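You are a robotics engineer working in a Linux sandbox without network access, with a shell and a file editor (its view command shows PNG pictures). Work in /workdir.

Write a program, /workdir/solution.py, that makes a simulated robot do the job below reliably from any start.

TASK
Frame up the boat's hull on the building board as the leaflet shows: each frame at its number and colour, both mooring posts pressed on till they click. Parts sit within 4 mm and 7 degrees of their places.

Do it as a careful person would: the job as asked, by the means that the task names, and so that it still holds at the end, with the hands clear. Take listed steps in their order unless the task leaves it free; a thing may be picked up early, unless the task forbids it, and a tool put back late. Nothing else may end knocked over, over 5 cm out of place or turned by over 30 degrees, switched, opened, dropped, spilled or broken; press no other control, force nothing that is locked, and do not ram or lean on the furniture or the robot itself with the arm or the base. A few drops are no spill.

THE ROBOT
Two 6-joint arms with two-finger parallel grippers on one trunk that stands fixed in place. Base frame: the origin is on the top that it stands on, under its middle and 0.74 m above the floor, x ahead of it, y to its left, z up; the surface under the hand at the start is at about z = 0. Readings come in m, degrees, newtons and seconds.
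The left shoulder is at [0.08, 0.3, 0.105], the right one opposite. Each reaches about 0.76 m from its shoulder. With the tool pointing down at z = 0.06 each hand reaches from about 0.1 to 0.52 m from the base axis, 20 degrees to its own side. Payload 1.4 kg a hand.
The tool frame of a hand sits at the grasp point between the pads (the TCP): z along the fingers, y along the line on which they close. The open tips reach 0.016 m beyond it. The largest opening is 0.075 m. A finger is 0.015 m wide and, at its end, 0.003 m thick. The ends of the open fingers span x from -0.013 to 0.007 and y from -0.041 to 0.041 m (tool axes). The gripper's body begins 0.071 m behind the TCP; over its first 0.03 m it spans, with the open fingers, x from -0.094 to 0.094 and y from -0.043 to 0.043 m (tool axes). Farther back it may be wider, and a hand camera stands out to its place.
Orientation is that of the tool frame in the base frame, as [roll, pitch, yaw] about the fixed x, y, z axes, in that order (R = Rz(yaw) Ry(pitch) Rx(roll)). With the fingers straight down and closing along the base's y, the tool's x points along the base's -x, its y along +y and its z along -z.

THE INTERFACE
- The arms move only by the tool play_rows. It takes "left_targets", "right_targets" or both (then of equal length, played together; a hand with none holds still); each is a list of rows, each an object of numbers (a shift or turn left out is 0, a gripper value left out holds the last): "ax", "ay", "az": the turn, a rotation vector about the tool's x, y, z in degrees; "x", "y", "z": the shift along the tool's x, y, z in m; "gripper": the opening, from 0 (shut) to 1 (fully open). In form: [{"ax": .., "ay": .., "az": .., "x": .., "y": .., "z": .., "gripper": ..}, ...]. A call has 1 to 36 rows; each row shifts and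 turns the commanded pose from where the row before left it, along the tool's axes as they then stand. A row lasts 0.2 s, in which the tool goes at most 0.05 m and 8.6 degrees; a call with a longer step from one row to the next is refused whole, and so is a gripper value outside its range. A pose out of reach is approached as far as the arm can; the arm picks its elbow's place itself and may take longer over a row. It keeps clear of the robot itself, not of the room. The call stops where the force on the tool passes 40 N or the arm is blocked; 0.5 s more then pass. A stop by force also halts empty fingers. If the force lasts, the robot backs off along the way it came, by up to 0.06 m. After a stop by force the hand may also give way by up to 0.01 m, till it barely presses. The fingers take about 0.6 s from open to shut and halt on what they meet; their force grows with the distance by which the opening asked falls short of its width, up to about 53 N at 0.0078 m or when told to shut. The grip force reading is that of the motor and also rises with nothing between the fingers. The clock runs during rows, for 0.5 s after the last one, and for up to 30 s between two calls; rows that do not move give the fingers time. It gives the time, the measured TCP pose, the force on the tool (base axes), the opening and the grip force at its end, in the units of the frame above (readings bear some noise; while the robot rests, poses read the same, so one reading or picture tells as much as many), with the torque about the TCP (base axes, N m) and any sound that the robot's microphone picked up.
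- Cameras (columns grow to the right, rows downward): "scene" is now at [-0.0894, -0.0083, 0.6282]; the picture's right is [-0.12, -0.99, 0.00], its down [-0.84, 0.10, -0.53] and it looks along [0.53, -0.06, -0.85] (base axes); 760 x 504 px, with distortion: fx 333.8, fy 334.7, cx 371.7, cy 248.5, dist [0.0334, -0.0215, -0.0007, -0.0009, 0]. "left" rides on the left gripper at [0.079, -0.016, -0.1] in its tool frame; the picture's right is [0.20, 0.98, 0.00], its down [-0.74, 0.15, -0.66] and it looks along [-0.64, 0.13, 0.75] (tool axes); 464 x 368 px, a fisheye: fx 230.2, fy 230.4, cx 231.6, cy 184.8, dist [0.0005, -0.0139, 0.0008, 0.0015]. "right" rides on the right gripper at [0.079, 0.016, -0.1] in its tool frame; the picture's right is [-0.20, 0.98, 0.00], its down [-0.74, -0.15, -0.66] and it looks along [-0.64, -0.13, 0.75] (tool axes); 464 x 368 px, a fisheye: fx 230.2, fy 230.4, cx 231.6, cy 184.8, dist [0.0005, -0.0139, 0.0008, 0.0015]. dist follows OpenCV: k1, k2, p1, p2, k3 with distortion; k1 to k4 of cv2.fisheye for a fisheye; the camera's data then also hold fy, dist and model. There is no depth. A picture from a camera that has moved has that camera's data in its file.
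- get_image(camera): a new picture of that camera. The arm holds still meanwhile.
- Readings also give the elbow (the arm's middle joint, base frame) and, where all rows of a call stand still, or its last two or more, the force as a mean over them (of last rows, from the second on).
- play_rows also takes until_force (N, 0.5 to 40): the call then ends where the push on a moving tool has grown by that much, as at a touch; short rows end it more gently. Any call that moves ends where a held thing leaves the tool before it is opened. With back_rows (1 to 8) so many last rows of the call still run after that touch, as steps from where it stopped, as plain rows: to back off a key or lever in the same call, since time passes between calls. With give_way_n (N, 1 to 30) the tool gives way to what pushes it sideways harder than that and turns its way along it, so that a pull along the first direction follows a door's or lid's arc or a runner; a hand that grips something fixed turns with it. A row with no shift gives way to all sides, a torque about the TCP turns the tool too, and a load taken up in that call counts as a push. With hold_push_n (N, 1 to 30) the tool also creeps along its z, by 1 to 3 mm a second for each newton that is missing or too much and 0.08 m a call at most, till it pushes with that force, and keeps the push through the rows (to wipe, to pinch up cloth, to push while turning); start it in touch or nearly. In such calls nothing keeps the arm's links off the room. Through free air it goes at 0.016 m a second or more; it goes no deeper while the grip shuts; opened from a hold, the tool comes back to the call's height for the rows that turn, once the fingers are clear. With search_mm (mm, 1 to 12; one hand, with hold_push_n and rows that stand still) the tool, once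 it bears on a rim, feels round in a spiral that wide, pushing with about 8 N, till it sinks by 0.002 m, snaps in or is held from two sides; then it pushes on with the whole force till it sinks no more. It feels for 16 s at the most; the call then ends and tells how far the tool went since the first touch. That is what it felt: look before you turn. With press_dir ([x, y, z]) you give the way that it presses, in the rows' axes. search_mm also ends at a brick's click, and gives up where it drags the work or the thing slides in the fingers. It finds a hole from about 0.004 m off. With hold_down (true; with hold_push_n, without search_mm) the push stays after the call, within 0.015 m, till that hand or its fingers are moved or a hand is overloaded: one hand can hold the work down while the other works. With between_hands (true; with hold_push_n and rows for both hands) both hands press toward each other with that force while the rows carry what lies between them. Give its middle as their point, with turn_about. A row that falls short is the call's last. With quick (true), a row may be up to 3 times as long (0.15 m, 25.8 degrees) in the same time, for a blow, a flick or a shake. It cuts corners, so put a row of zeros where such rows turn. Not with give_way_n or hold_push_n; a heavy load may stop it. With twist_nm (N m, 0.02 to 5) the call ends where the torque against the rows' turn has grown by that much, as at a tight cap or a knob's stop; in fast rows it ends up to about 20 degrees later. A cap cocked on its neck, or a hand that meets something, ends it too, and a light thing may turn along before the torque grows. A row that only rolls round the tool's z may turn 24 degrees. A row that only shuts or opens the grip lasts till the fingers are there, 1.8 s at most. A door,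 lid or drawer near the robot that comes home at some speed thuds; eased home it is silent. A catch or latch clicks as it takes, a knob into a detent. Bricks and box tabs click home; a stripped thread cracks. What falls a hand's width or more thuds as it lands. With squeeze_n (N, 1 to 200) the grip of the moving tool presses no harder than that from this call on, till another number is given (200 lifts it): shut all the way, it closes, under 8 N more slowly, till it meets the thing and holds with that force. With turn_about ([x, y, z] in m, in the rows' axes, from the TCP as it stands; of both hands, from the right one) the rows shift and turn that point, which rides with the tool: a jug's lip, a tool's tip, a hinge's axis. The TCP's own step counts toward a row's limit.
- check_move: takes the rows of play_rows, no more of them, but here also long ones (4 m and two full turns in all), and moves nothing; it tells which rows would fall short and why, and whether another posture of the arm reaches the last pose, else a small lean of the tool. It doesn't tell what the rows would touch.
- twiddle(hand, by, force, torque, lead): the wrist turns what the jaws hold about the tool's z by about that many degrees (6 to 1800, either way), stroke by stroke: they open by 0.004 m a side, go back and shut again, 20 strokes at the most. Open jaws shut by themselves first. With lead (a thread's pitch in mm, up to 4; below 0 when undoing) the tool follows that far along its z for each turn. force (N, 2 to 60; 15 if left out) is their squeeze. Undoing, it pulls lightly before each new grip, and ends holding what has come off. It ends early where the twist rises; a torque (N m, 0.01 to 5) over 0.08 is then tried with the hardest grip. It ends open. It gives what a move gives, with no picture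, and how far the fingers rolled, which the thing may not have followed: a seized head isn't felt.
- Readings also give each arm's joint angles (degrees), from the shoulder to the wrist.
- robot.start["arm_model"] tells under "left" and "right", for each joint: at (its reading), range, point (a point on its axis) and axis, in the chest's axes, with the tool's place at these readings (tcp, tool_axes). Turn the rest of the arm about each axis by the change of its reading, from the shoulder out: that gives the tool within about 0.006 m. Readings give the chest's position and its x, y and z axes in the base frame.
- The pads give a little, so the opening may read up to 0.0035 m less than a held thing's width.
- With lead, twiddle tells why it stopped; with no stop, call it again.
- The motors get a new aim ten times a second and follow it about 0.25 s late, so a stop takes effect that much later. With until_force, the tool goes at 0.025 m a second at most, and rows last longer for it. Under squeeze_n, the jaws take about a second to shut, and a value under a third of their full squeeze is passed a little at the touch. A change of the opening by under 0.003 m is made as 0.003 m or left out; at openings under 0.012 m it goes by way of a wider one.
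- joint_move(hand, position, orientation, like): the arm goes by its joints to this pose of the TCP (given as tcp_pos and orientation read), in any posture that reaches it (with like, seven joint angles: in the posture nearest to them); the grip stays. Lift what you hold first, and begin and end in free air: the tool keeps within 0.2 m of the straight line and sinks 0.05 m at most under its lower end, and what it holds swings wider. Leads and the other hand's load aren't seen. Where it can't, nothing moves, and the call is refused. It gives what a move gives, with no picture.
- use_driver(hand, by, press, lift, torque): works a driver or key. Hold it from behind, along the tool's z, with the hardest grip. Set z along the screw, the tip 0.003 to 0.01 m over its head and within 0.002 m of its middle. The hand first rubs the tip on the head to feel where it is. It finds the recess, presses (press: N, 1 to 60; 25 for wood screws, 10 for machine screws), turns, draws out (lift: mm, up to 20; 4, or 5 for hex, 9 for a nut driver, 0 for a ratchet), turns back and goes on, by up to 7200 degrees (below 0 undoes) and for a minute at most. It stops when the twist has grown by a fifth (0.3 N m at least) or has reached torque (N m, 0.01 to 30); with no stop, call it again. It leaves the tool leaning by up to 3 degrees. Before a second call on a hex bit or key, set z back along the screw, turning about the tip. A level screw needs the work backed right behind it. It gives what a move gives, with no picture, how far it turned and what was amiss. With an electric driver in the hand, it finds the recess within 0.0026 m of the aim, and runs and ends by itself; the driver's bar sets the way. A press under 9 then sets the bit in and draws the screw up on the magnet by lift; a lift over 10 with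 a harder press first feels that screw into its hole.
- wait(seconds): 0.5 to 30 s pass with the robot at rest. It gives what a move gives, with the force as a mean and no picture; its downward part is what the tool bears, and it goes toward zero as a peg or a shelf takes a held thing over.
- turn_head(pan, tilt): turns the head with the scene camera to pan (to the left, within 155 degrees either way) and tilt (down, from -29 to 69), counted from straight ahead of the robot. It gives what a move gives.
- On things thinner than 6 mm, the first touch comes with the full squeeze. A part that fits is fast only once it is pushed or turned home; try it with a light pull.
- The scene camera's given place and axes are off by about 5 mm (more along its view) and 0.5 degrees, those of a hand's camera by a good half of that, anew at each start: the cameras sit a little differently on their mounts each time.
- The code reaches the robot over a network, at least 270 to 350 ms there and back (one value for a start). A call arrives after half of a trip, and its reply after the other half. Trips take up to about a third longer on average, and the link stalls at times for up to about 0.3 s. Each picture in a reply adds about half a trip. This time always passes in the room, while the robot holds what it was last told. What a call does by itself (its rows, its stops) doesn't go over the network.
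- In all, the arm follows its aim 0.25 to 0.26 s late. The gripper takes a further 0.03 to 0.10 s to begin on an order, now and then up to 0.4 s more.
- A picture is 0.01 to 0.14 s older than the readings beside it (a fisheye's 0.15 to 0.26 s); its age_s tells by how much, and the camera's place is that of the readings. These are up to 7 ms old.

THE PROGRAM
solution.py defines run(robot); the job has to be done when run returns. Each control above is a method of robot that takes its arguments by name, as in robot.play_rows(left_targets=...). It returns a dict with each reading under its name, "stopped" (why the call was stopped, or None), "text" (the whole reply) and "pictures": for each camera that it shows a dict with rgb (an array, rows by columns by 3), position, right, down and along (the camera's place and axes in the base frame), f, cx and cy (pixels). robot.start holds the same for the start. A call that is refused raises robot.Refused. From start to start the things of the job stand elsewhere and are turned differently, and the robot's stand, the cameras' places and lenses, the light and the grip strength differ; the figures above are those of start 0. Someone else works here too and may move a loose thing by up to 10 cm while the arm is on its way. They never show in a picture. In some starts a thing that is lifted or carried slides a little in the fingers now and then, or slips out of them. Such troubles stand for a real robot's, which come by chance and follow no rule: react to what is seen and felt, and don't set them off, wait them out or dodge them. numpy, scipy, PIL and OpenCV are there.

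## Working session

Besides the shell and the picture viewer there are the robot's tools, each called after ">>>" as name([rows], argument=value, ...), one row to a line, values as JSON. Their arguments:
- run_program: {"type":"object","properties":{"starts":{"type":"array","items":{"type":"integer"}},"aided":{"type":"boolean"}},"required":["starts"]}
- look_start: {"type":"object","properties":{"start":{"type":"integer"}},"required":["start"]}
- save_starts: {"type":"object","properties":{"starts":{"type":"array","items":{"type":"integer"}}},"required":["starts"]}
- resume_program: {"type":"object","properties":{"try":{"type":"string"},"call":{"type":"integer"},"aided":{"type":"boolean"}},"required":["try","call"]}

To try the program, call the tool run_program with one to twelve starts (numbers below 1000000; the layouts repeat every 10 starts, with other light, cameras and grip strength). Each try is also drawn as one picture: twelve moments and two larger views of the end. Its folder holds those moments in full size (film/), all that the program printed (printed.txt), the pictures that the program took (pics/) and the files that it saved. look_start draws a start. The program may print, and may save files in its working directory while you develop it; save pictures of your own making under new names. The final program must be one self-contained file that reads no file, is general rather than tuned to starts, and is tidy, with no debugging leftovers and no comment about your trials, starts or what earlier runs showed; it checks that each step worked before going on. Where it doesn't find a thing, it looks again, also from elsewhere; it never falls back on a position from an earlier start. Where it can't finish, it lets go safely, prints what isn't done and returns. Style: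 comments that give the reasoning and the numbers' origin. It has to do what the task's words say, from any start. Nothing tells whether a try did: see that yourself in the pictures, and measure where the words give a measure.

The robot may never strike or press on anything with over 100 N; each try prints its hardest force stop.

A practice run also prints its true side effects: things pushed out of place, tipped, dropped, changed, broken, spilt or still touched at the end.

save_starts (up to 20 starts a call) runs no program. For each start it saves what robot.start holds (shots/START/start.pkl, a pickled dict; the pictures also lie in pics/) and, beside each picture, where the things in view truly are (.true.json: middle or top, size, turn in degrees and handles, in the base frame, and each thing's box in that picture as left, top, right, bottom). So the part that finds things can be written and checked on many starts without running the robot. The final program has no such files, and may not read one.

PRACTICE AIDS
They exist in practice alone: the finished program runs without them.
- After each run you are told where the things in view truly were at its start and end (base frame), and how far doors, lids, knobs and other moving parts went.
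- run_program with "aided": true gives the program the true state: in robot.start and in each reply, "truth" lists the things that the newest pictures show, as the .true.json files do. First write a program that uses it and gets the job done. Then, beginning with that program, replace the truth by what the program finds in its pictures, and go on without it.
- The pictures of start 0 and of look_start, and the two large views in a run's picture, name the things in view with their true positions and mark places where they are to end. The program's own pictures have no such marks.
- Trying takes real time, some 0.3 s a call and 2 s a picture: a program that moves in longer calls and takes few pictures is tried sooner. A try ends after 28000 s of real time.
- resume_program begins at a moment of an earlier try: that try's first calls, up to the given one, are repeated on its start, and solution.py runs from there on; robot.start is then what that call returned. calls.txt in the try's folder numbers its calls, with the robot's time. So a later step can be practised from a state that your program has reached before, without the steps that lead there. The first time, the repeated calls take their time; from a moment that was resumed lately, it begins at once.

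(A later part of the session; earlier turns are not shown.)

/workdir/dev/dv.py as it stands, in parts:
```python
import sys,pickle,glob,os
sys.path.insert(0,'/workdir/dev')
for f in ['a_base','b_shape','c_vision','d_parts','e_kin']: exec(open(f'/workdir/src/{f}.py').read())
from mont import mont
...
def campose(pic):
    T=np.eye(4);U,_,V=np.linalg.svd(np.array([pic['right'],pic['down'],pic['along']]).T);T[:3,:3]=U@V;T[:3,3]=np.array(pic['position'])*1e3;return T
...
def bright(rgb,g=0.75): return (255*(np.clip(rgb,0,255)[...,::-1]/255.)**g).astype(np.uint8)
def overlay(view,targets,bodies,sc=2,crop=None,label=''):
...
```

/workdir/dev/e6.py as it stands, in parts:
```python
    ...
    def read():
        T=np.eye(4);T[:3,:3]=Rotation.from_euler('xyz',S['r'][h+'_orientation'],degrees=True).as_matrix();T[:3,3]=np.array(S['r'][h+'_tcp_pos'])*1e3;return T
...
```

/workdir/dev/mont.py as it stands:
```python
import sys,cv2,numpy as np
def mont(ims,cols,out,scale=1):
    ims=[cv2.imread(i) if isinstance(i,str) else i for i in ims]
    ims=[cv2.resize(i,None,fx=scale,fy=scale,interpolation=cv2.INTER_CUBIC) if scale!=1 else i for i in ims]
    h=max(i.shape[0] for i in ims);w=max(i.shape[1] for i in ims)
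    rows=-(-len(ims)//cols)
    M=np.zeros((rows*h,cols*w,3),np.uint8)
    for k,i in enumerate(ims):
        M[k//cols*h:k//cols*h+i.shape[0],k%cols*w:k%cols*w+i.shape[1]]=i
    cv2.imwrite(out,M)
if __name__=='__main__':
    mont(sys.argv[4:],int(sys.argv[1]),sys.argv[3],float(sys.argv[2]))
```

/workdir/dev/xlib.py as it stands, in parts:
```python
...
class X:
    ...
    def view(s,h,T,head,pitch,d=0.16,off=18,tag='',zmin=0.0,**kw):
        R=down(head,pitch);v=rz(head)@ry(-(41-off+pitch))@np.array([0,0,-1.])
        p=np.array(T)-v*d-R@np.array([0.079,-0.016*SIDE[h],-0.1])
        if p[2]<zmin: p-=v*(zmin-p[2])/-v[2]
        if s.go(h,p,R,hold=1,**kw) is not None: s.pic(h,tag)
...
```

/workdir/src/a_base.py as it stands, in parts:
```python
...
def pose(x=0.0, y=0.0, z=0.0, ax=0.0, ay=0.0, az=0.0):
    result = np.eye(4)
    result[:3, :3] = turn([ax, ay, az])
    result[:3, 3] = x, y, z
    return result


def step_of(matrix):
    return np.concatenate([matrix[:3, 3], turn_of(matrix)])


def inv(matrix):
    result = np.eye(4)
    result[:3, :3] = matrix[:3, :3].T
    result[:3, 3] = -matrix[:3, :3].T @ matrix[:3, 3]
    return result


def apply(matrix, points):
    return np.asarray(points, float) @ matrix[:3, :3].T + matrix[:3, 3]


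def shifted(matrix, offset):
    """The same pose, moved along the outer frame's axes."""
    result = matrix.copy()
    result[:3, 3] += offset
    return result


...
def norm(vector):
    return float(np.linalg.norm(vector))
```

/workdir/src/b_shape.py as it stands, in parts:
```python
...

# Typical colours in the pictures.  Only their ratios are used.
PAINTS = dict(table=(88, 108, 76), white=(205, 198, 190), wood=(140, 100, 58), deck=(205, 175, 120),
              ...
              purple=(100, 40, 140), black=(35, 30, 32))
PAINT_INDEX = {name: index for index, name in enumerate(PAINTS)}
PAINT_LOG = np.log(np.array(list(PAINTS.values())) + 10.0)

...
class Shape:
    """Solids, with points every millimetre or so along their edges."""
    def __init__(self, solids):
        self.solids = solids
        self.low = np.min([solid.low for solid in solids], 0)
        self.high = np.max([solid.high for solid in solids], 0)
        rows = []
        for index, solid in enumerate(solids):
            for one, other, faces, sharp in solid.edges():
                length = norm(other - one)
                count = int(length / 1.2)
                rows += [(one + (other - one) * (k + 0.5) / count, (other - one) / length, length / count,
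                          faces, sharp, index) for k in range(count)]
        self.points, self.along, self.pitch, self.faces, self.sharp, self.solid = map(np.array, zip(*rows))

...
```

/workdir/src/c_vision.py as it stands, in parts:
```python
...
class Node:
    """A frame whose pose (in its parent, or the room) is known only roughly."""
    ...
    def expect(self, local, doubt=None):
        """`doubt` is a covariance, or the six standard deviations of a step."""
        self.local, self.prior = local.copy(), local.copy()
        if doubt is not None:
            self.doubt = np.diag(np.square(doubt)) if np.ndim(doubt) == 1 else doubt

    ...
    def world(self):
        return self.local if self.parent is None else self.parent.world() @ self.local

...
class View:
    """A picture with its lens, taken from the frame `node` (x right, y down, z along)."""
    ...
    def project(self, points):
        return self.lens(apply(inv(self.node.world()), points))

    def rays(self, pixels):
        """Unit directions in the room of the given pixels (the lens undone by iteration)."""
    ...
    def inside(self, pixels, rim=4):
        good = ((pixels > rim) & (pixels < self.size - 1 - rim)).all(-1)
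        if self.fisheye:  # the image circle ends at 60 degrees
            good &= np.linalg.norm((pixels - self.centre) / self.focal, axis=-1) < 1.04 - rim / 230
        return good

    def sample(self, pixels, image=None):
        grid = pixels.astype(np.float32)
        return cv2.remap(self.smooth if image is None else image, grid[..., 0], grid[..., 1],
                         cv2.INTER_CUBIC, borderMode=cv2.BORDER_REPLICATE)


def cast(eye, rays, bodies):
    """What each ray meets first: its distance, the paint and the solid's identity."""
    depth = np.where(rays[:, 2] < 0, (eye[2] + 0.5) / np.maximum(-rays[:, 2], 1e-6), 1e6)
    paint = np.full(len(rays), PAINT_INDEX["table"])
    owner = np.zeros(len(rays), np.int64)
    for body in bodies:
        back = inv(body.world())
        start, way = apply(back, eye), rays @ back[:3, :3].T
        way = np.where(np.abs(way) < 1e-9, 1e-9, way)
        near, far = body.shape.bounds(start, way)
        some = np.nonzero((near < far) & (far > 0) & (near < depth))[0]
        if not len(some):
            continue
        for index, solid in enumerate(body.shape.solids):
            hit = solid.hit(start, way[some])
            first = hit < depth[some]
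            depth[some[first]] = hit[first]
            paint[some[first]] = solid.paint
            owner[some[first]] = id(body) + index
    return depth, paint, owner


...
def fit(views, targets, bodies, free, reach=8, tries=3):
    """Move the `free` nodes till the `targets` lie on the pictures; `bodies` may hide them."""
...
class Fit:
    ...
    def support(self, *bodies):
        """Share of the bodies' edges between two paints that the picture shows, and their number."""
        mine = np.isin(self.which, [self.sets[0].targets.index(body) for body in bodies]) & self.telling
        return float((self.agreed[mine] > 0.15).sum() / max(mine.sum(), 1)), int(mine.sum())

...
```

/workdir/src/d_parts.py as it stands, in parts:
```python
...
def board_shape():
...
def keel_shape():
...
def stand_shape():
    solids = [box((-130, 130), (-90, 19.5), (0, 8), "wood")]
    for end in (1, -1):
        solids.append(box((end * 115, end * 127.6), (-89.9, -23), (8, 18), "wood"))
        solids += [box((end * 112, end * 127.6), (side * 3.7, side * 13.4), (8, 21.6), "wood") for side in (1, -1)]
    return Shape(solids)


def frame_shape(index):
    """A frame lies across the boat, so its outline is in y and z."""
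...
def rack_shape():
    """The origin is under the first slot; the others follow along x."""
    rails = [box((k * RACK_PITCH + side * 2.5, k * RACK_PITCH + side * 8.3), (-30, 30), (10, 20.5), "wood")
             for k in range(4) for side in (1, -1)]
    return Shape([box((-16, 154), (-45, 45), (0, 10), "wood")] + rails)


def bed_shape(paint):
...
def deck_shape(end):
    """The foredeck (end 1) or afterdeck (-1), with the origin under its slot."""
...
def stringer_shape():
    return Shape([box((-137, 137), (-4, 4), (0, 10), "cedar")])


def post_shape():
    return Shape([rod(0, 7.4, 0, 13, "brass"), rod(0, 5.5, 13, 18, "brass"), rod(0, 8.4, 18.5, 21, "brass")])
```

View /workdir/tmp/a.png

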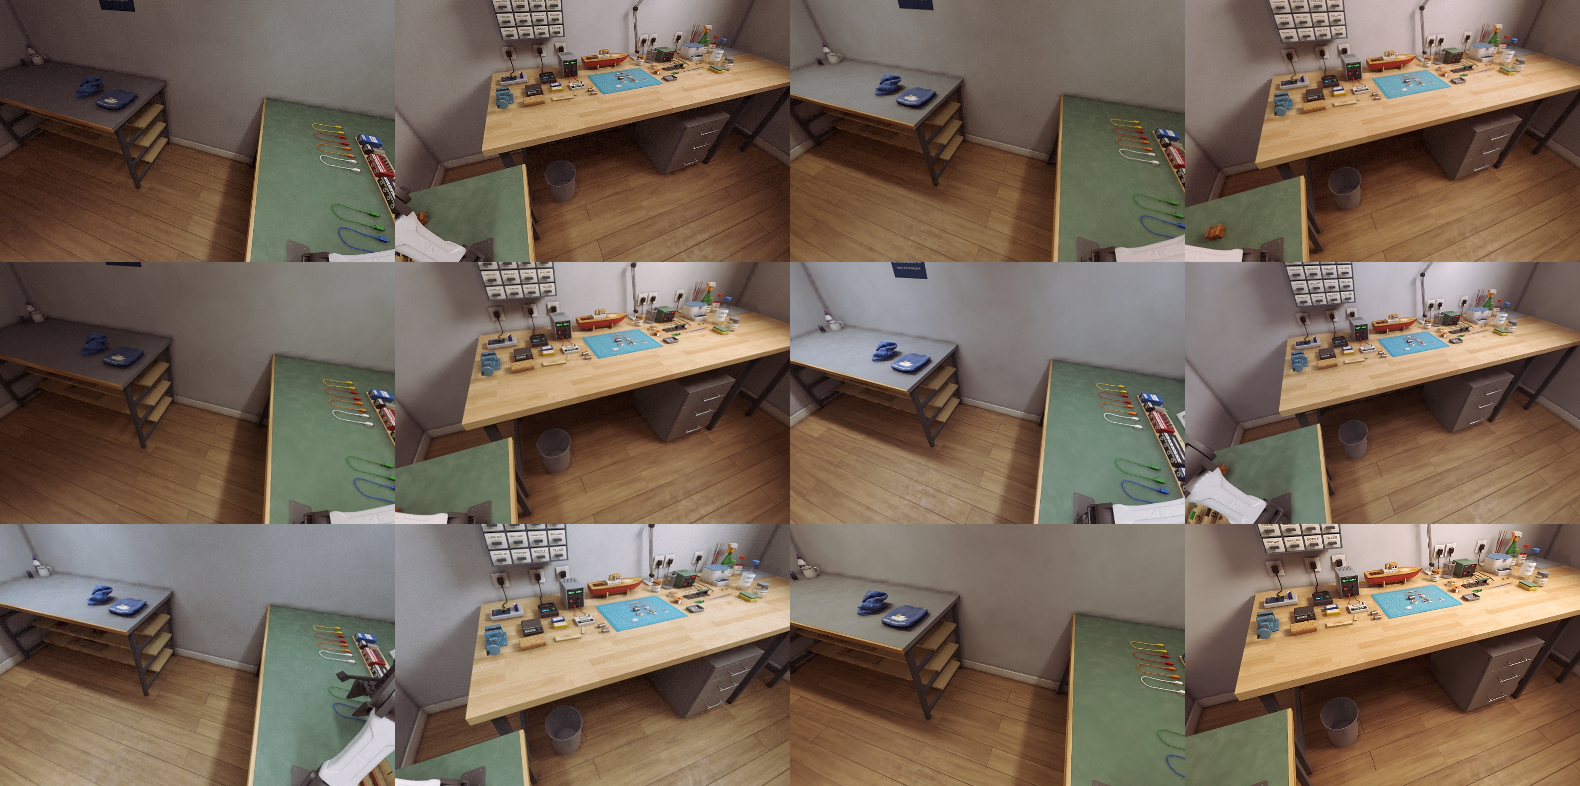

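View /workdir/tmp/b.png

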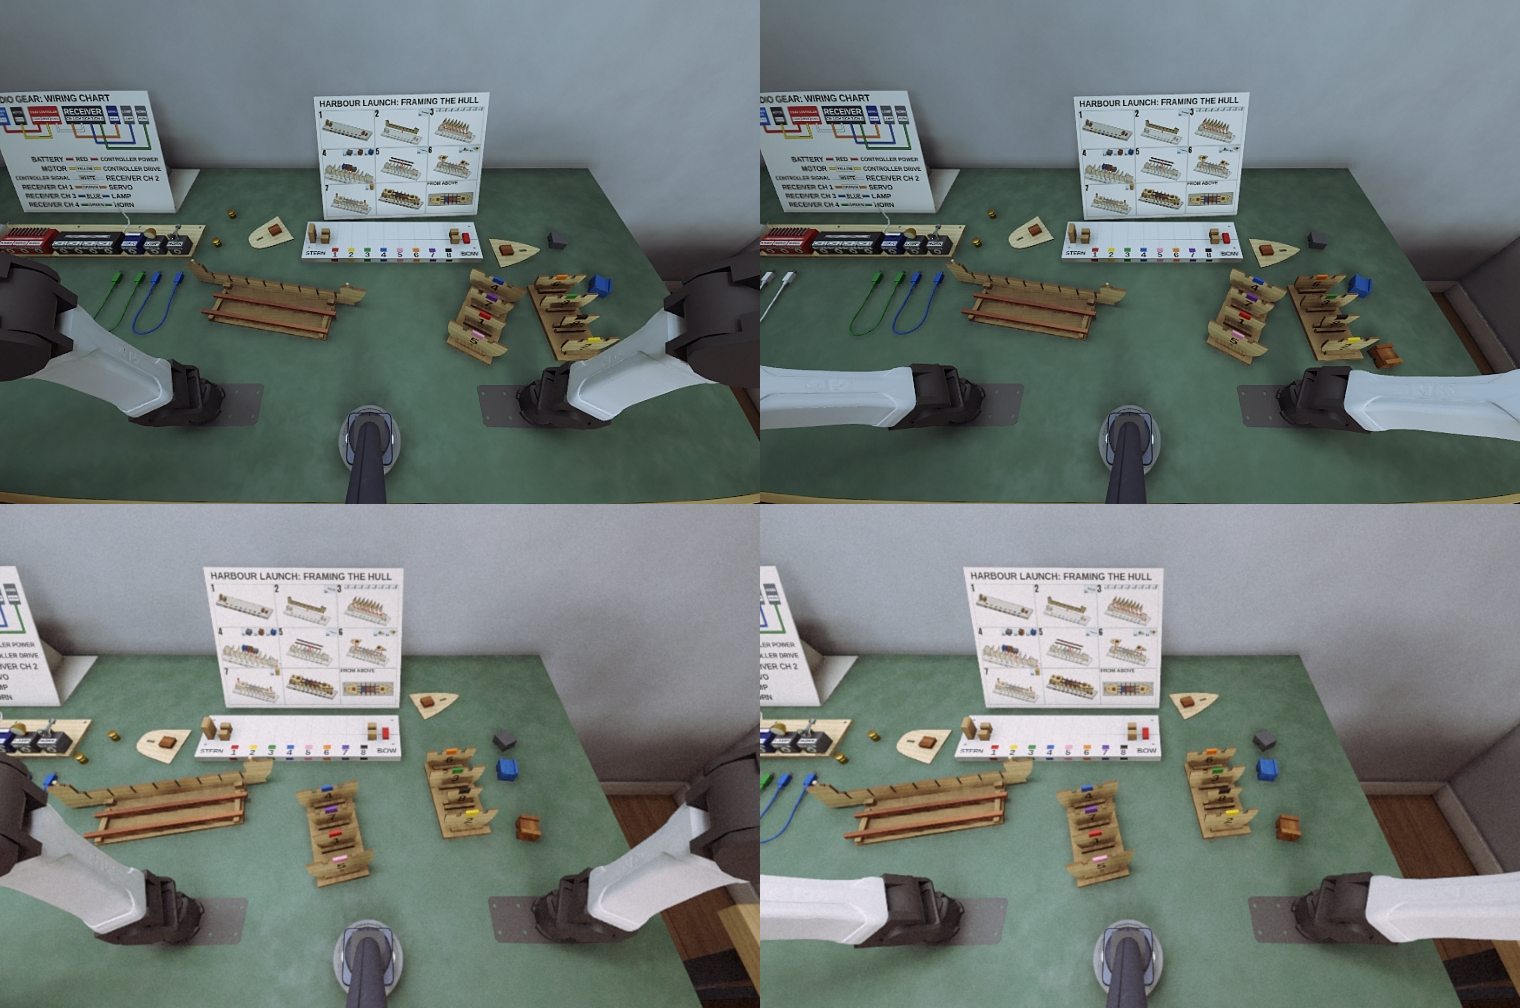

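```bash
cd /workdir
cat > dev/sv.py <<'E'
from dv import *
def L11(s): return pickle.load(open(f'/workdir/runs/011_start{s}/log.pkl','rb'))
SH=dict(board=board_shape(),keel=keel_shape(),stand=stand_shape(),rack=rack_shape(),stringer=stringer_shape(),post=post_shape(),fore=deck_shape(1),aft=deck_shape(-1),**{p:bed_shape(p) for p in('navy','copper','lead')},**{f'f{k}':frame_shape(k) for k in range(8)})
def truth_nodes(T):
    N={};fr=[]
    for t in T:
        x,y,z=np.array(t['centre'])*1e3;n=t['name'];a=t.get('yaw',0);sg=[2,2,.01,.01,.01,1]
        def add(k,P,sh=None,sg=sg): N[k]=Node(P,sg,shape=SH[sh or k])
        if n=='plywood keel': add('keel',pose(x,y,8,az=a)@pose(-8.5));add('stand',pose(x,y,0,az=a))
        elif n=='hull frame':
            k=int(np.argmin(np.abs(np.array(BEAMS)-t['size'][0]*1e3)));add(f'f{k}',pose(x,y,10,az=a+90))
            if k in(4,1): add(f'rack{k}',pose(x,y,0,az=a+90),'rack')
        elif n=='deck stringer': add('s%d'%('s0' in N),pose(x,y,18,az=a),'stringer')
        elif n=='mooring post': add('p%d'%('p0' in N),pose(x,y,0),'post')
        elif 'foredeck' in n: add('fore',pose(x,y,0,az=a)@pose(14.7))
        elif 'afterdeck' in n: add('aft',pose(x,y,0,az=a)@pose(-23.2))
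        elif n in('motor bed','servo bed','ballast saddle'): add({'m':'copper','s':'navy','b':'lead'}[n[0]],pose(x,y,0,az=a))
    return N
E
cat > dev/p1.py <<'E'
from sv import *
Bs=pickle.load(open('../tmp/boards.pkl','rb'))
names=list(PAINTS);ST={n:[] for n in names};ims=[];ALL={}
for s in range(10):
    L=L11(s);N={}
    T={(t['name'],tuple(t['centre'])):t for e in L for t in (e['truth'] or [])}
    N=truth_nodes(list(T.values()));N['board']=Node(Bs[s],[8,8,.01,.01,.01,1],shape=SH['board'])
    e=L[3];cam=Node(campose(e['pic']),[4,4,6,.4,.4,.4]);v=View(e['pic'],cam);B=list(N.values())
    t=[b for k,b in N.items() if k!='board'];fit([v],t,B,[cam],reach=8);fit([v],[N['board']],B,[N['board']],reach=8);f=fit([v],B,B,B+[cam],reach=4,tries=0)
    print(s,step_of(inv(cam.prior)@cam.local),' '.join(f'{k}:{f.support(b)[0]:.1f}' for k,b in N.items()))
    ALL[s]=({k:b.local for k,b in N.items()},cam.local)
    px=np.stack(np.meshgrid(np.arange(760.),np.arange(504.)),-1)[150:380,100:700]
    d,paint,own=cast(cam.local[:3,3],v.rays(px.reshape(-1,2)),B);paint=paint.reshape(px.shape[:2]);rgb=np.log(v.rgb[150:380,100:700]+10)
    g=np.median(rgb[paint==0],0)
    for i,n in enumerate(names):
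        m=cv2.erode((paint==i).astype(np.uint8),np.ones((2,2) if (paint==i).sum()<400 else (3,3)))>0
        if m.sum(): c=rgb[m]-g;ST[n].append(np.r_[np.median(c.mean(1)),np.median(c[:,0]-c[:,1]),np.median(c[:,2]-c[:,1]),c.mean(1).std(),(c[:,0]-c[:,1]).std(),(c[:,2]-c[:,1]).std(),np.exp(np.median(c,0))])
    print('   table',np.exp(g)-10)
    if s in(3,6): ims.append(overlay(v,B,B,2.6)[480:1000,330:1930])
for n in names:
    if ST[n]: a=np.array(ST[n]);print(f'{n:7}',a.mean(0)[:6],a.std(0)[:3],(np.median(a[:,6:],0)*[90,116,90]-10).round())
mont(ims,1,'../tmp/a.png');pickle.dump(ALL,open('../tmp/true11.pkl','wb'))
E
cd dev && time python3 p1.py
```

```text
0 [-0.66 -4.71 10.81 -0.1   0.02 -0.38] keel:1.0 stand:1.0 f4:0.9 rack4:1.0 f0:1.0 f6:1.0 f3:1.0 f1:1.0 rack1:1.0 f7:1.0 f2:1.0 f5:0.9 copper:1.0 navy:1.0 lead:1.0 fore:1.0 aft:1.0 p0:1.0 p1:1.0 s0:1.0 s1:1.0 board:1.0
   table [81. 91. 72.]
1 [-0.55 -4.76 -4.67 -0.48  0.13  0.09] keel:0.9 stand:0.9 f0:0.9 f6:0.9 f3:1.0 f1:0.9 rack1:1.0 f7:0.9 f2:1.0 f5:1.0 copper:1.0 navy:1.0 lead:1.0 s0:1.0 s1:0.9 fore:1.0 aft:1.0 p0:0.9 f4:1.0 rack4:1.0 p1:0.8 board:1.0
   table [73. 79. 56.]
2 [ 1.64  0.16  0.99 -0.26  0.45  0.53] keel:1.0 stand:0.9 f4:1.0 rack4:1.0 f0:0.9 f6:0.9 f3:0.9 f1:0.9 rack1:1.0 f7:1.0 f2:0.9 f5:1.0 copper:1.0 navy:1.0 lead:1.0 s0:0.8 s1:0.9 fore:1.0 aft:1.0 p0:0.9 board:1.0
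   table [86. 97. 76.]
3 [ 2.35  1.76 -1.22 -0.52  0.27  0.29] keel:1.0 stand:1.0 f4:0.9 rack4:1.0 f0:0.9 f6:1.0 f3:0.9 f7:1.0 f2:0.9 f5:1.0 copper:1.0 navy:1.0 lead:0.9 s0:1.0 s1:0.9 fore:1.0 aft:1.0 p0:1.0 f1:0.9 rack1:1.0 p1:1.0 board:1.0
   table [82. 94. 73.]
4 [-3.73 -2.6  -4.38 -0.27  0.14 -0.3 ] keel:1.0 stand:1.0 f6:1.0 f3:1.0 f1:1.0 rack1:1.0 f7:0.9 f2:1.0 f5:1.0 copper:1.0 navy:1.0 lead:1.0 s0:1.0 fore:1.0 aft:1.0 p0:1.0 p1:1.0 f4:1.0 rack4:1.0 f0:0.7 s1:0.9 board:1.0
   table [79. 92. 65.]
5 [-1.37 -0.11  0.87 -0.47  0.34  0.01] keel:1.0 stand:1.0 f6:0.9 f3:1.0 f1:1.0 rack1:1.0 f7:1.0 f2:1.0 f5:1.0 copper:1.0 navy:1.0 s0:0.8 fore:1.0 aft:1.0 p0:1.0 p1:1.0 f4:0.9 rack4:1.0 f0:0.9 lead:1.0 s1:0.8 board:1.0
   table [81. 96. 74.]
6 [-1.58 -2.12  0.58 -0.47 -0.1   0.21] keel:1.0 stand:1.0 f4:1.0 rack4:1.0 f0:1.0 f6:0.9 f3:1.0 f1:0.9 rack1:1.0 f7:1.0 f2:1.0 f5:1.0 copper:1.0 navy:1.0 lead:1.0 fore:1.0 aft:1.0 p0:1.0 s0:0.9 s1:0.9 p1:1.0 board:1.0
   table [ 89. 105.  91.]
7 [ 3.81 -4.7   7.62  0.08 -0.24 -0.2 ] keel:1.0 stand:1.0 f4:0.9 rack4:1.0 f0:0.9 f6:1.0 f3:1.0 f1:1.0 rack1:1.0 f7:1.0 f2:1.0 f5:1.0 copper:1.0 navy:1.0 lead:1.0 s0:0.9 s1:1.0 fore:1.0 aft:1.0 p0:1.0 p1:1.0 board:1.0
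   table [54. 74. 64.]
8 [ 3.13  2.6   5.56 -0.64  0.41  0.16] keel:1.0 stand:1.0 f7:1.0 f2:1.0 f5:1.0 copper:1.0 navy:1.0 lead:1.0 s0:0.8 s1:0.7 fore:1.0 aft:1.0 p0:0.9 p1:1.0 f4:1.0 rack4:1.0 f0:1.0 f6:1.0 f3:1.0 f1:1.0 rack1:1.0 board:1.0
   table [ 88. 105.  92.]
9 [ 1.97 -5.63  6.13 -0.33  0.09  0.12] keel:1.0 stand:1.0 f6:0.9 f3:1.0 f7:1.0 f2:1.0 f5:1.0 copper:1.0 navy:1.0 lead:1.0 fore:1.0 aft:1.0 p0:0.6 f4:1.0 rack4:1.0 f0:0.7 f1:1.0 rack1:0.9 s0:1.0 s1:0.9 p1:1.0 board:1.0
   table [81. 89. 63.]
table   [ 0.01  0.   -0.    0.32  0.13  0.1 ] [0.   0.01 0.01] [ 80. 107.  80.]
white   [0.87 0.17 0.22 0.23 0.02 0.03] [0.05 0.01 0.04] [211. 233. 226.]
wood    [-0.04  0.43 -0.24  0.36  0.11  0.1 ] [0.03 0.03 0.02] [115.  95.  54.]
deck    [ 0.66  0.24 -0.03  0.09  0.02  0.04] [0.04 0.01 0.02] [200. 203. 149.]
cedar   [-0.18  0.68 -0.17  0.42  0.17  0.15] [0.2  0.06 0.04] [123.  76.  47.]
char    [-0.57  0.17 -0.21  0.12  0.04  0.06] [0.07 0.02 0.06] [51. 57. 32.]
brass   [-0.38  0.38 -0.65  0.58  0.09  0.28] [0.08 0.03 0.07] [89. 76. 22.]
lead    [-0.33  0.25  0.21  0.36  0.04  0.07] [0.13 0.03 0.03] [62. 64. 58.]
copper  [-0.46  0.75 -0.38  0.33  0.1   0.12] [0.1  0.03 0.03] [96. 56. 25.]
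navy    [-0.45 -0.27  0.82  0.32  0.12  0.1 ] [0.19 0.04 0.04] [ 26.  50. 100.]
red     [-0.38  1.41  0.11  0.42  0.41  0.21] [0.06 0.14 0.02] [142.  37.  31.]
yellow  [-0.07  0.35 -0.87  0.42  0.07  0.52] [0.21 0.04 0.09] [136. 116.  32.]
green   [-0.61 -0.17 -0.52  0.51  0.24  0.31] [0.24 0.07 0.08] [47. 65. 23.]
blue    [-0.39  0.02  0.68  0.43  0.19  0.27] [0.13 0.09 0.14] [41. 56. 85.]
pink    [0.28 0.59 0.3  0.29 0.12 0.09] [0.13 0.05 0.04] [157. 114. 110.]
orange  [-0.34  0.8  -0.58  0.41  0.21  0.42] [0.17 0.1  0.12] [131.  72.  24.]
purple  [-0.36  0.68  0.84  0.36  0.21  0.28] [0.14 0.09 0.12] [73. 41. 73.]
black   [-1.15  0.47  0.06  0.53  0.19  0.2 ] [0.16 0.05 0.05] [28. 20. 16.]
real	0m9.603s
user	0m17.541s
sys	0m0.188s
```

View /workdir/tmp/a.png

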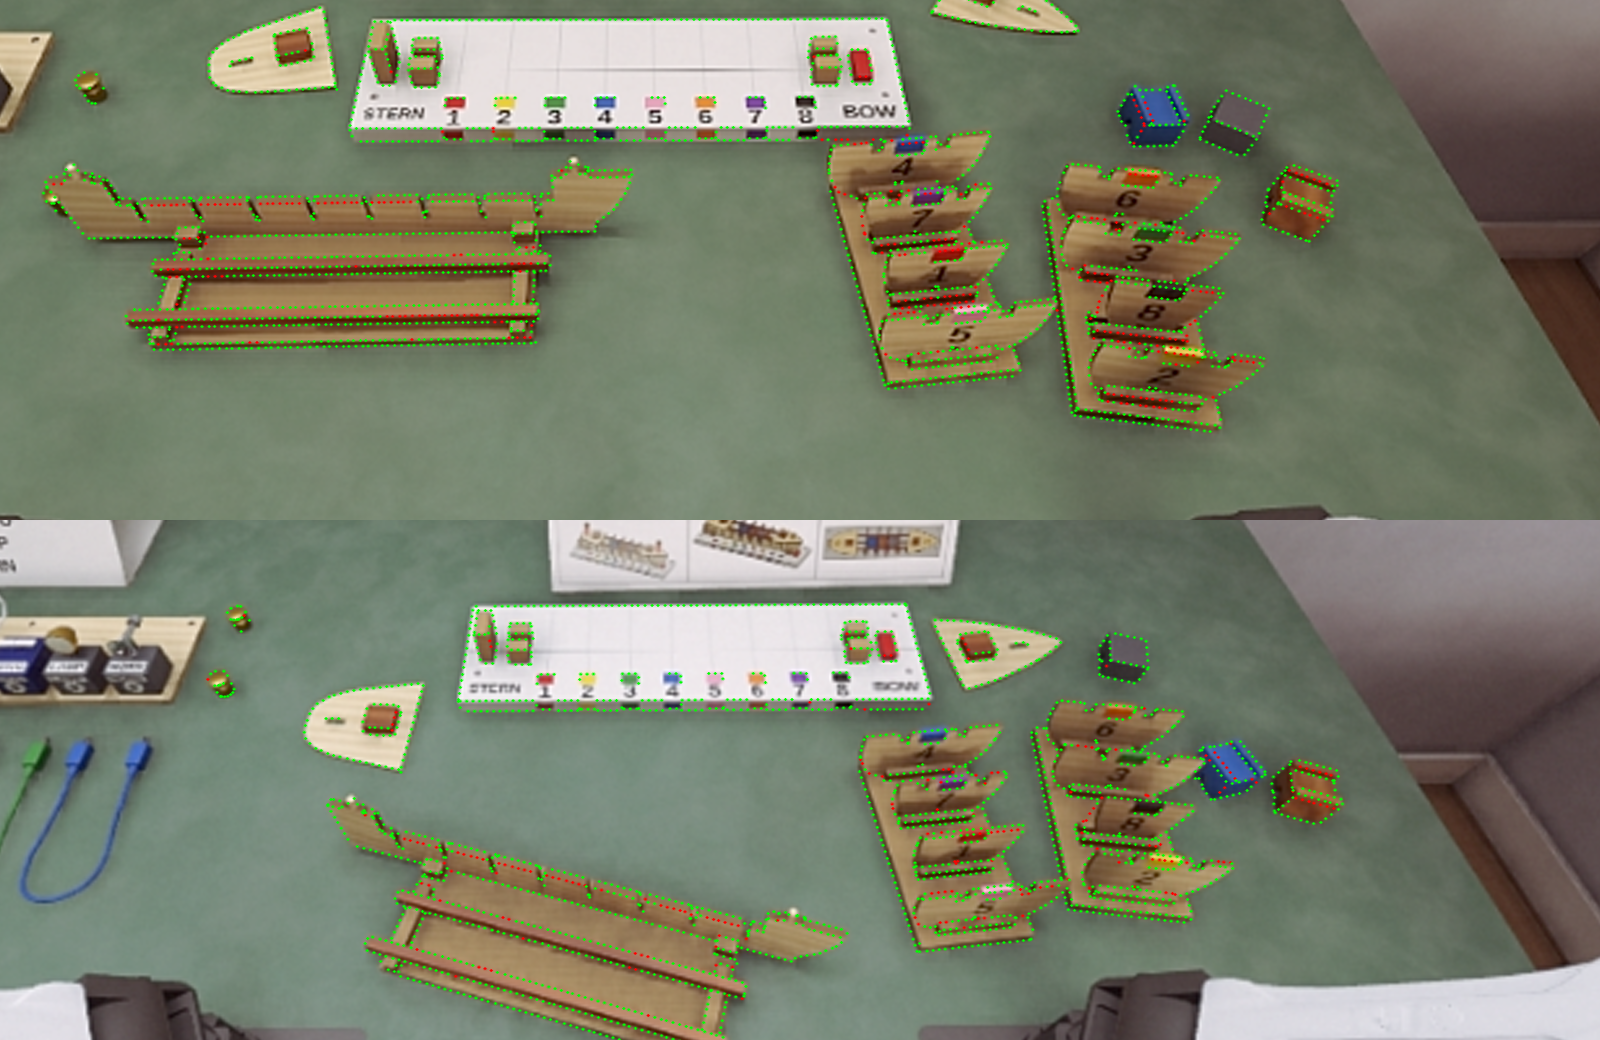

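```bash
cd /workdir && python3 - <<'E'
s=open('src/b_shape.py').read()
a=s.index('# Typical colours');b=s.index('PAINT_INDEX =')
s=s[:a]+'''# Typical colours in the pictures, with white made neutral.  Only their ratios are used.
PAINTS = dict(table=(82, 98, 76), white=(215, 215, 215), wood=(125, 93, 55), deck=(204, 187, 142),
              cedar=(125, 70, 44), char=(70, 45, 24), brass=(115, 88, 26), hand=(35, 32, 32), lead=(65, 60, 57),
              copper=(105, 55, 24), navy=(29, 52, 108), red=(165, 28, 26), yellow=(205, 180, 35),
              green=(50, 120, 42), blue=(35, 75, 160), pink=(210, 135, 160), orange=(205, 108, 28),
              purple=(98, 40, 132), black=(30, 27, 28))
'''+s[b:]
s=s.replace("PAINT_LOG =","TABLE = PAINT_INDEX[\"table\"]\nPAINT_LOG =")
open('src/b_shape.py','w').write(s)
s=open('src/c_vision.py').read()
s=s.replace('PAINT_INDEX["table"]','TABLE')
open('src/c_vision.py','w').write(s)
E
cat > src/f_find.py <<'E'
# ---------------------------------------------------------------- finding things
# With no idea where a thing is, its coloured silhouette is tried, at every turn,
# on each patch of its colour.  The edge fit then gives the exact place.

def hue_of(logs):
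    return logs[..., [0, 2]] - logs[..., 1:2]


class Search:
    """A picture's colours, balanced on the green table, and the things already known in it."""

    def __init__(self, view):
        self.view, self.eye = view, view.node.world()[:3, 3]
        self.pixels = np.stack(np.meshgrid(*map(np.arange, view.size)), -1)
        self.rays = view.rays(self.pixels)
        logs = np.log(view.smooth + 10)
        table, some = PAINT_LOG[TABLE], logs[self.rays[..., 2] < -0.5][::5]
        for width in (0.12, 0.08, 0.05, 0.05):  # the commonest hue near green is the table's
            weight = np.exp(-0.5 * (((hue_of(some) - hue_of(table)) / width) ** 2).sum(-1))
            table = weight @ some / weight.sum()
        self.logs = logs - (table - PAINT_LOG[TABLE]).astype(np.float32)
        self.maps = np.stack([self.likeness(self.logs, paint) for paint in range(len(PAINTS))])
        self.maps[:, ~view.inside(self.pixels, 1)] = 0
        self.known, self.taken = [], np.zeros(view.size[::-1], bool)

    @staticmethod
    def likeness(logs, paint):
        """0 to 1.  Shade darkens a face by up to two thirds and takes some of its colour."""
        wanted = hue_of(PAINT_LOG[paint])
        hue = np.linalg.norm(hue_of(logs) - wanted, axis=-1) / (0.1 + 0.17 * norm(wanted))
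        light = logs.mean(-1) - PAINT_LOG[paint].mean()
        light /= np.where(light > 0, 0.5, 0.45 if paint == PAINT_INDEX["white"] else 0.8)
        return (1 / (1 + 0.25 * (hue ** 2 + light ** 2) ** 2)).astype(np.float32)

    def claim(self, bodies):
        self.known += bodies
        self.taken |= (cast(self.eye, self.rays.reshape(-1, 3), bodies)[2] > 0).reshape(self.taken.shape)

    def slide(self, root, bodies, reach):
        """The best score of the silhouette as it slides over the table, and the pose for it."""
        corners = self.view.project(np.vstack([apply(body.world(), body.shape.corners) for body in bodies]))
        low, high = corners.min(0), corners.max(0)
        pitch = max(1.0, np.sqrt((high - low).prod() / 1200))
        grid = np.stack(np.meshgrid(*[np.arange(a - 3 * pitch, b + 3 * pitch, pitch) for a, b in zip(low, high)]), -1)
        rays = self.view.rays(grid.reshape(-1, 2))
        depth, paint, _ = cast(self.eye, rays, bodies)
        own = (paint != TABLE).reshape(grid.shape[:2]).astype(np.uint8)
        rim = (cv2.dilate(own, np.ones((5, 5))) > cv2.dilate(own, np.ones((2, 2)))).ravel()
        counts = np.bincount(paint)[paint]
        weight = np.where(paint != TABLE, counts ** -0.3, 0)  # small patches of another colour tell much
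        weight = 0.65 * weight / max(weight.sum(), 1e-9) + 0.35 * rim / max(rim.sum(), 1)
        used = np.nonzero(weight)[0]
        steps = np.linspace(-reach, reach, 11)
        shifts = np.stack([*np.meshgrid(steps, steps), np.zeros((11, 11))], -1).reshape(-1, 3)
        middle = apply(bodies[0].world(), bodies[0].shape.corners.mean(0))
        moved = grid.reshape(-1, 2)[used] + (self.view.project(middle + shifts) - self.view.project(middle))[:, None]
        x, y = np.moveaxis(np.rint(moved).astype(int).clip(0, self.view.size - 1), -1, 0)
        scores = np.where(self.taken[y, x], 0.45, self.maps[paint[used], y, x]) @ weight[used]
        return scores.max(), shifted(root.local, shifts[scores.argmax()])

    def patches(self, paint, size, height, count):
        """Places within the arms' reach where the paint stands out from its surroundings."""
        x, y = np.meshgrid(np.arange(-40.0, 760, 3), np.arange(-800.0, 800, 3))
        places = np.stack([x, y, np.full(x.shape, height)], -1)
        pixels = self.view.project(places)
        seen = self.view.sample(pixels, self.maps[PAINT_INDEX[paint]] * ~self.taken) * self.view.inside(pixels, 1)
        rating = cv2.GaussianBlur(seen, (0, 0), size / 12) - 0.8 * cv2.GaussianBlur(seen, (0, 0), size / 4)
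        for _ in range(count):
            best = np.unravel_index(rating.argmax(), rating.shape)
            yield places[best] * [1, 1, 0]
            rating[np.hypot(x - x[best], y - y[best]) < size * 0.7] = -1

    def locate(self, root, bodies, paint, period=360, count=5):
        """Put `root`, which carries the bodies, where they show best; returns the score (0 to 1)."""
        root.local = np.eye(4)
        corners = np.vstack([apply(body.world(), body.shape.corners) for body in bodies])
        middle, extent = (corners.min(0) + corners.max(0)) / 2, np.ptp(corners, axis=0)
        size, pitch = np.sqrt(extent[:2].prod()), np.clip(2400 / extent[:2].max(), 8, 20)
        centring, results = pose(-middle[0], -middle[1]), []

        def best_of(poses, reach):
            tried = []
            for root.local in poses:
                tried.append(self.slide(root, bodies, reach))
            return max(tried, key=lambda result: result[0])

        for place in self.patches(paint, size, middle[2], count):
            results.append(best_of([pose(*place, az=yaw) @ centring for yaw in np.arange(0, period, pitch)], size / 3))
        results = sorted(results, key=lambda result: -result[0])[:3]
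        for k, (_, rough) in enumerate(results):
            turns = [0] if period == 1 else np.linspace(-0.6, 0.6, 5) * pitch
            _, rough = best_of([rough @ inv(centring) @ pose(az=yaw) @ centring for yaw in turns], size / 10)
            root.expect(rough, on_table(4, pitch / 3))
            shown = fit([self.view], bodies, bodies + self.known, [root], reach=6).support(*bodies)[0]
            results[k] = (self.slide(root, bodies, 1)[0] * (0.5 + 0.5 * shown), root.local)
        score, found = max(results, key=lambda result: result[0])
        root.expect(found)
        return score

    def colour_at(self, points):
        return np.median(self.view.sample(self.view.project(points)[None], self.logs)[0], 0)

    def clutter(self):
        """Masks, over the table's cells, of whatever else lies there and of the tall white cards."""
        pixels = self.view.project(CELLS)
        unknown = 1 - cv2.dilate(self.taken.astype(np.uint8), np.ones((7, 7)))
        greenish = np.linalg.norm(hue_of(self.logs) - hue_of(PAINT_LOG[TABLE]), axis=-1) < 0.17
        low = cv2.morphologyEx(~greenish * unknown, cv2.MORPH_OPEN, np.ones((3, 3)))
        tall = cv2.morphologyEx((self.maps[PAINT_INDEX["white"]] > 0.5) * unknown, cv2.MORPH_CLOSE, np.ones((5, 5)))
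        tall = cv2.morphologyEx(tall, cv2.MORPH_OPEN, np.ones((19, 19)))
        robot = (CELLS[..., 0] < 60) | (np.hypot(CELLS[..., 0] - 60, np.abs(CELLS[..., 1]) - 320) < 110)
        return [(self.view.sample(pixels, mask.astype(np.float32)) > 0.5) & ~robot for mask in (low, tall)]


def on_table(shift, yaw):
    """The doubt of a thing that stands flat on something level."""
    return [shift, shift, 0.05, 0.03, 0.03, yaw]


CELL = 4.0
CELLS = np.stack([*np.meshgrid(np.arange(-100, 900, CELL), np.arange(-900, 900, CELL), indexing="ij"),
                  np.zeros((250, 450))], -1)
E
python3 - <<'E'
s=open('/workdir/src/b_shape.py').read()
s=s.replace('''        rows = []
        for index, solid''','''        self.corners = np.stack(np.meshgrid(*zip(self.low, self.high)), -1).reshape(8, 3)
        rows = []
        for index, solid''')
open('/workdir/src/b_shape.py','w').write(s)
s=open('/workdir/dev/dv.py').read()
s=s.replace("'e_kin']","'e_kin','f_find']").replace("import sys,pickle,glob,os\n","import sys,pickle,glob,os\nos.environ['OPENBLAS_NUM_THREADS']='1'\n")
open('/workdir/dev/dv.py','w').write(s)
E
cat > dev/p2.py <<'E'
from sv import *
import time
from scipy.optimize import linear_sum_assignment
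TR=pickle.load(open('../tmp/true11.pkl','rb'));ims=[]
for s in map(int,sys.argv[1:]):
    e=L11(s)[3];T,c=TR[s];v=View(e['pic'],Node(c));t0=time.time();S=Search(v);out=[]
    def N(k,P=np.eye(4),parent=None): return Node(P,None,parent,SH[k])
    def rep(k,r,sc,keys,per=360):
        d=min([step_of(inv(T[j])@r.world()@pose(az=a)) for j in keys if j in T for a in np.arange(0,360,per)],key=norm)
        out.append(f'{k} {sc:.2f}'+('' if norm(d[:2])<4 and abs(d[5])<4 else f'[{d[0]:.0f},{d[1]:.0f},{d[5]:.0f}]'))
    b=N('board');rep('board',b,S.locate(b,[b],'white'),['board']);S.claim([b])
    st=N('stand');g=[st,N('keel',pose(-8.5,0,8),st),N('stringer',pose(2.9,-39,18),st),N('stringer',pose(-3.1,-79,18),st)]
    rep('stand',st,S.locate(st,g,'wood',count=4),['stand']);S.claim(g)
    for k in range(2):
        r=Node(np.eye(4));g=[N('rack',pose(-69),r)]+[Node(pose(46*j-69,0,10),None,r,Shape(SH['f1'].solids[:1])) for j in range(4)]
        sc=S.locate(r,g,'wood',180,3);S.claim(g);T['ra']=T['rack4']@pose(69);T['rb']=T['rack1']@pose(69);rep('rack',r,sc,['ra','rb'],180)
    for k,p,per in [('fore','deck',360),('aft','deck',360),('navy','navy',180),('copper','copper',180),('lead','lead',180),('post','brass',1),('post','brass',1)]:
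        n=N(k);sc=S.locate(n,[n],p,per,6);rep(k,n,sc,[k,'p0','p1'],{1:2,180:90,360:360}[per]);S.claim([n])
        sc2=Search.locate(S,N(k),[n],p,per,6) if 0 else 0
    print(s,f'{time.time()-t0:.0f}s',' '.join(out))
    lo,ta=S.clutter();im=bright(v.sample(v.project(CELLS),v.rgb));im[lo]=im[lo]//2+np.uint8([0,0,120]);im[ta]=im[ta]//2+np.uint8([120,0,0]);ims.append(im[::-1,::-1])
mont(ims,3,'../tmp/a.png',1.15)
E
cd dev && time python3 p2.py 0 1 2 3 4 5 6 7 8 9
```

```text
0 8s board 0.81 stand 0.91 rack 0.77 rack 0.69 fore 0.84 aft 0.86 navy 0.68 copper 0.79 lead 0.84 post 0.71 post 0.66
1 8s board 0.59[-8,0,-180] stand 0.81 rack 0.79 rack 0.67 fore 0.84 aft 0.86 navy 0.79 copper 0.77 lead 0.79[1,0,8] post 0.72 post 0.49
2 8s board 0.73 stand 0.85 rack 0.73 rack 0.70 fore 0.82 aft 0.87 navy 0.66[5,-1,5] copper 0.76 lead 0.90 post 0.74 post 0.61[-42,11,-0]
3 8s board 0.82 stand 0.91 rack 0.76 rack 0.68 fore 0.86 aft 0.88 navy 0.77 copper 0.80 lead 0.88 post 0.74 post 0.53
4 8s board 0.65[-8,0,180] stand 0.91 rack 0.77 rack 0.69 fore 0.83 aft 0.87 navy 0.74 copper 0.79 lead 0.87 post 0.71 post 0.71
5 8s board 0.82 stand 0.87 rack 0.76 rack 0.75 fore 0.83 aft 0.85 navy 0.79 copper 0.77 lead 0.86 post 0.69 post 0.67
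6 8s board 0.63[-7,0,-180] stand 0.93 rack 0.78 rack 0.75 fore 0.85 aft 0.88 navy 0.67 copper 0.77 lead 0.89 post 0.75 post 0.71
7 8s board 0.78 stand 0.92 rack 0.76 rack 0.70 fore 0.85 aft 0.88 navy 0.74 copper 0.78 lead 0.91 post 0.74 post 0.72
8 8s board 0.73 stand 0.81 rack 0.81 rack 0.68 fore 0.83 aft 0.86 navy 0.77 copper 0.79 lead 0.83 post 0.73 post 0.64
9 8s board 0.83 stand 0.89 rack 0.75 rack 0.66 fore 0.85 aft 0.86 navy 0.74 copper 0.79 lead 0.84 post 0.73 post 0.61
real	1m21.620s
user	1m18.308s
sys	0m0.699s
```

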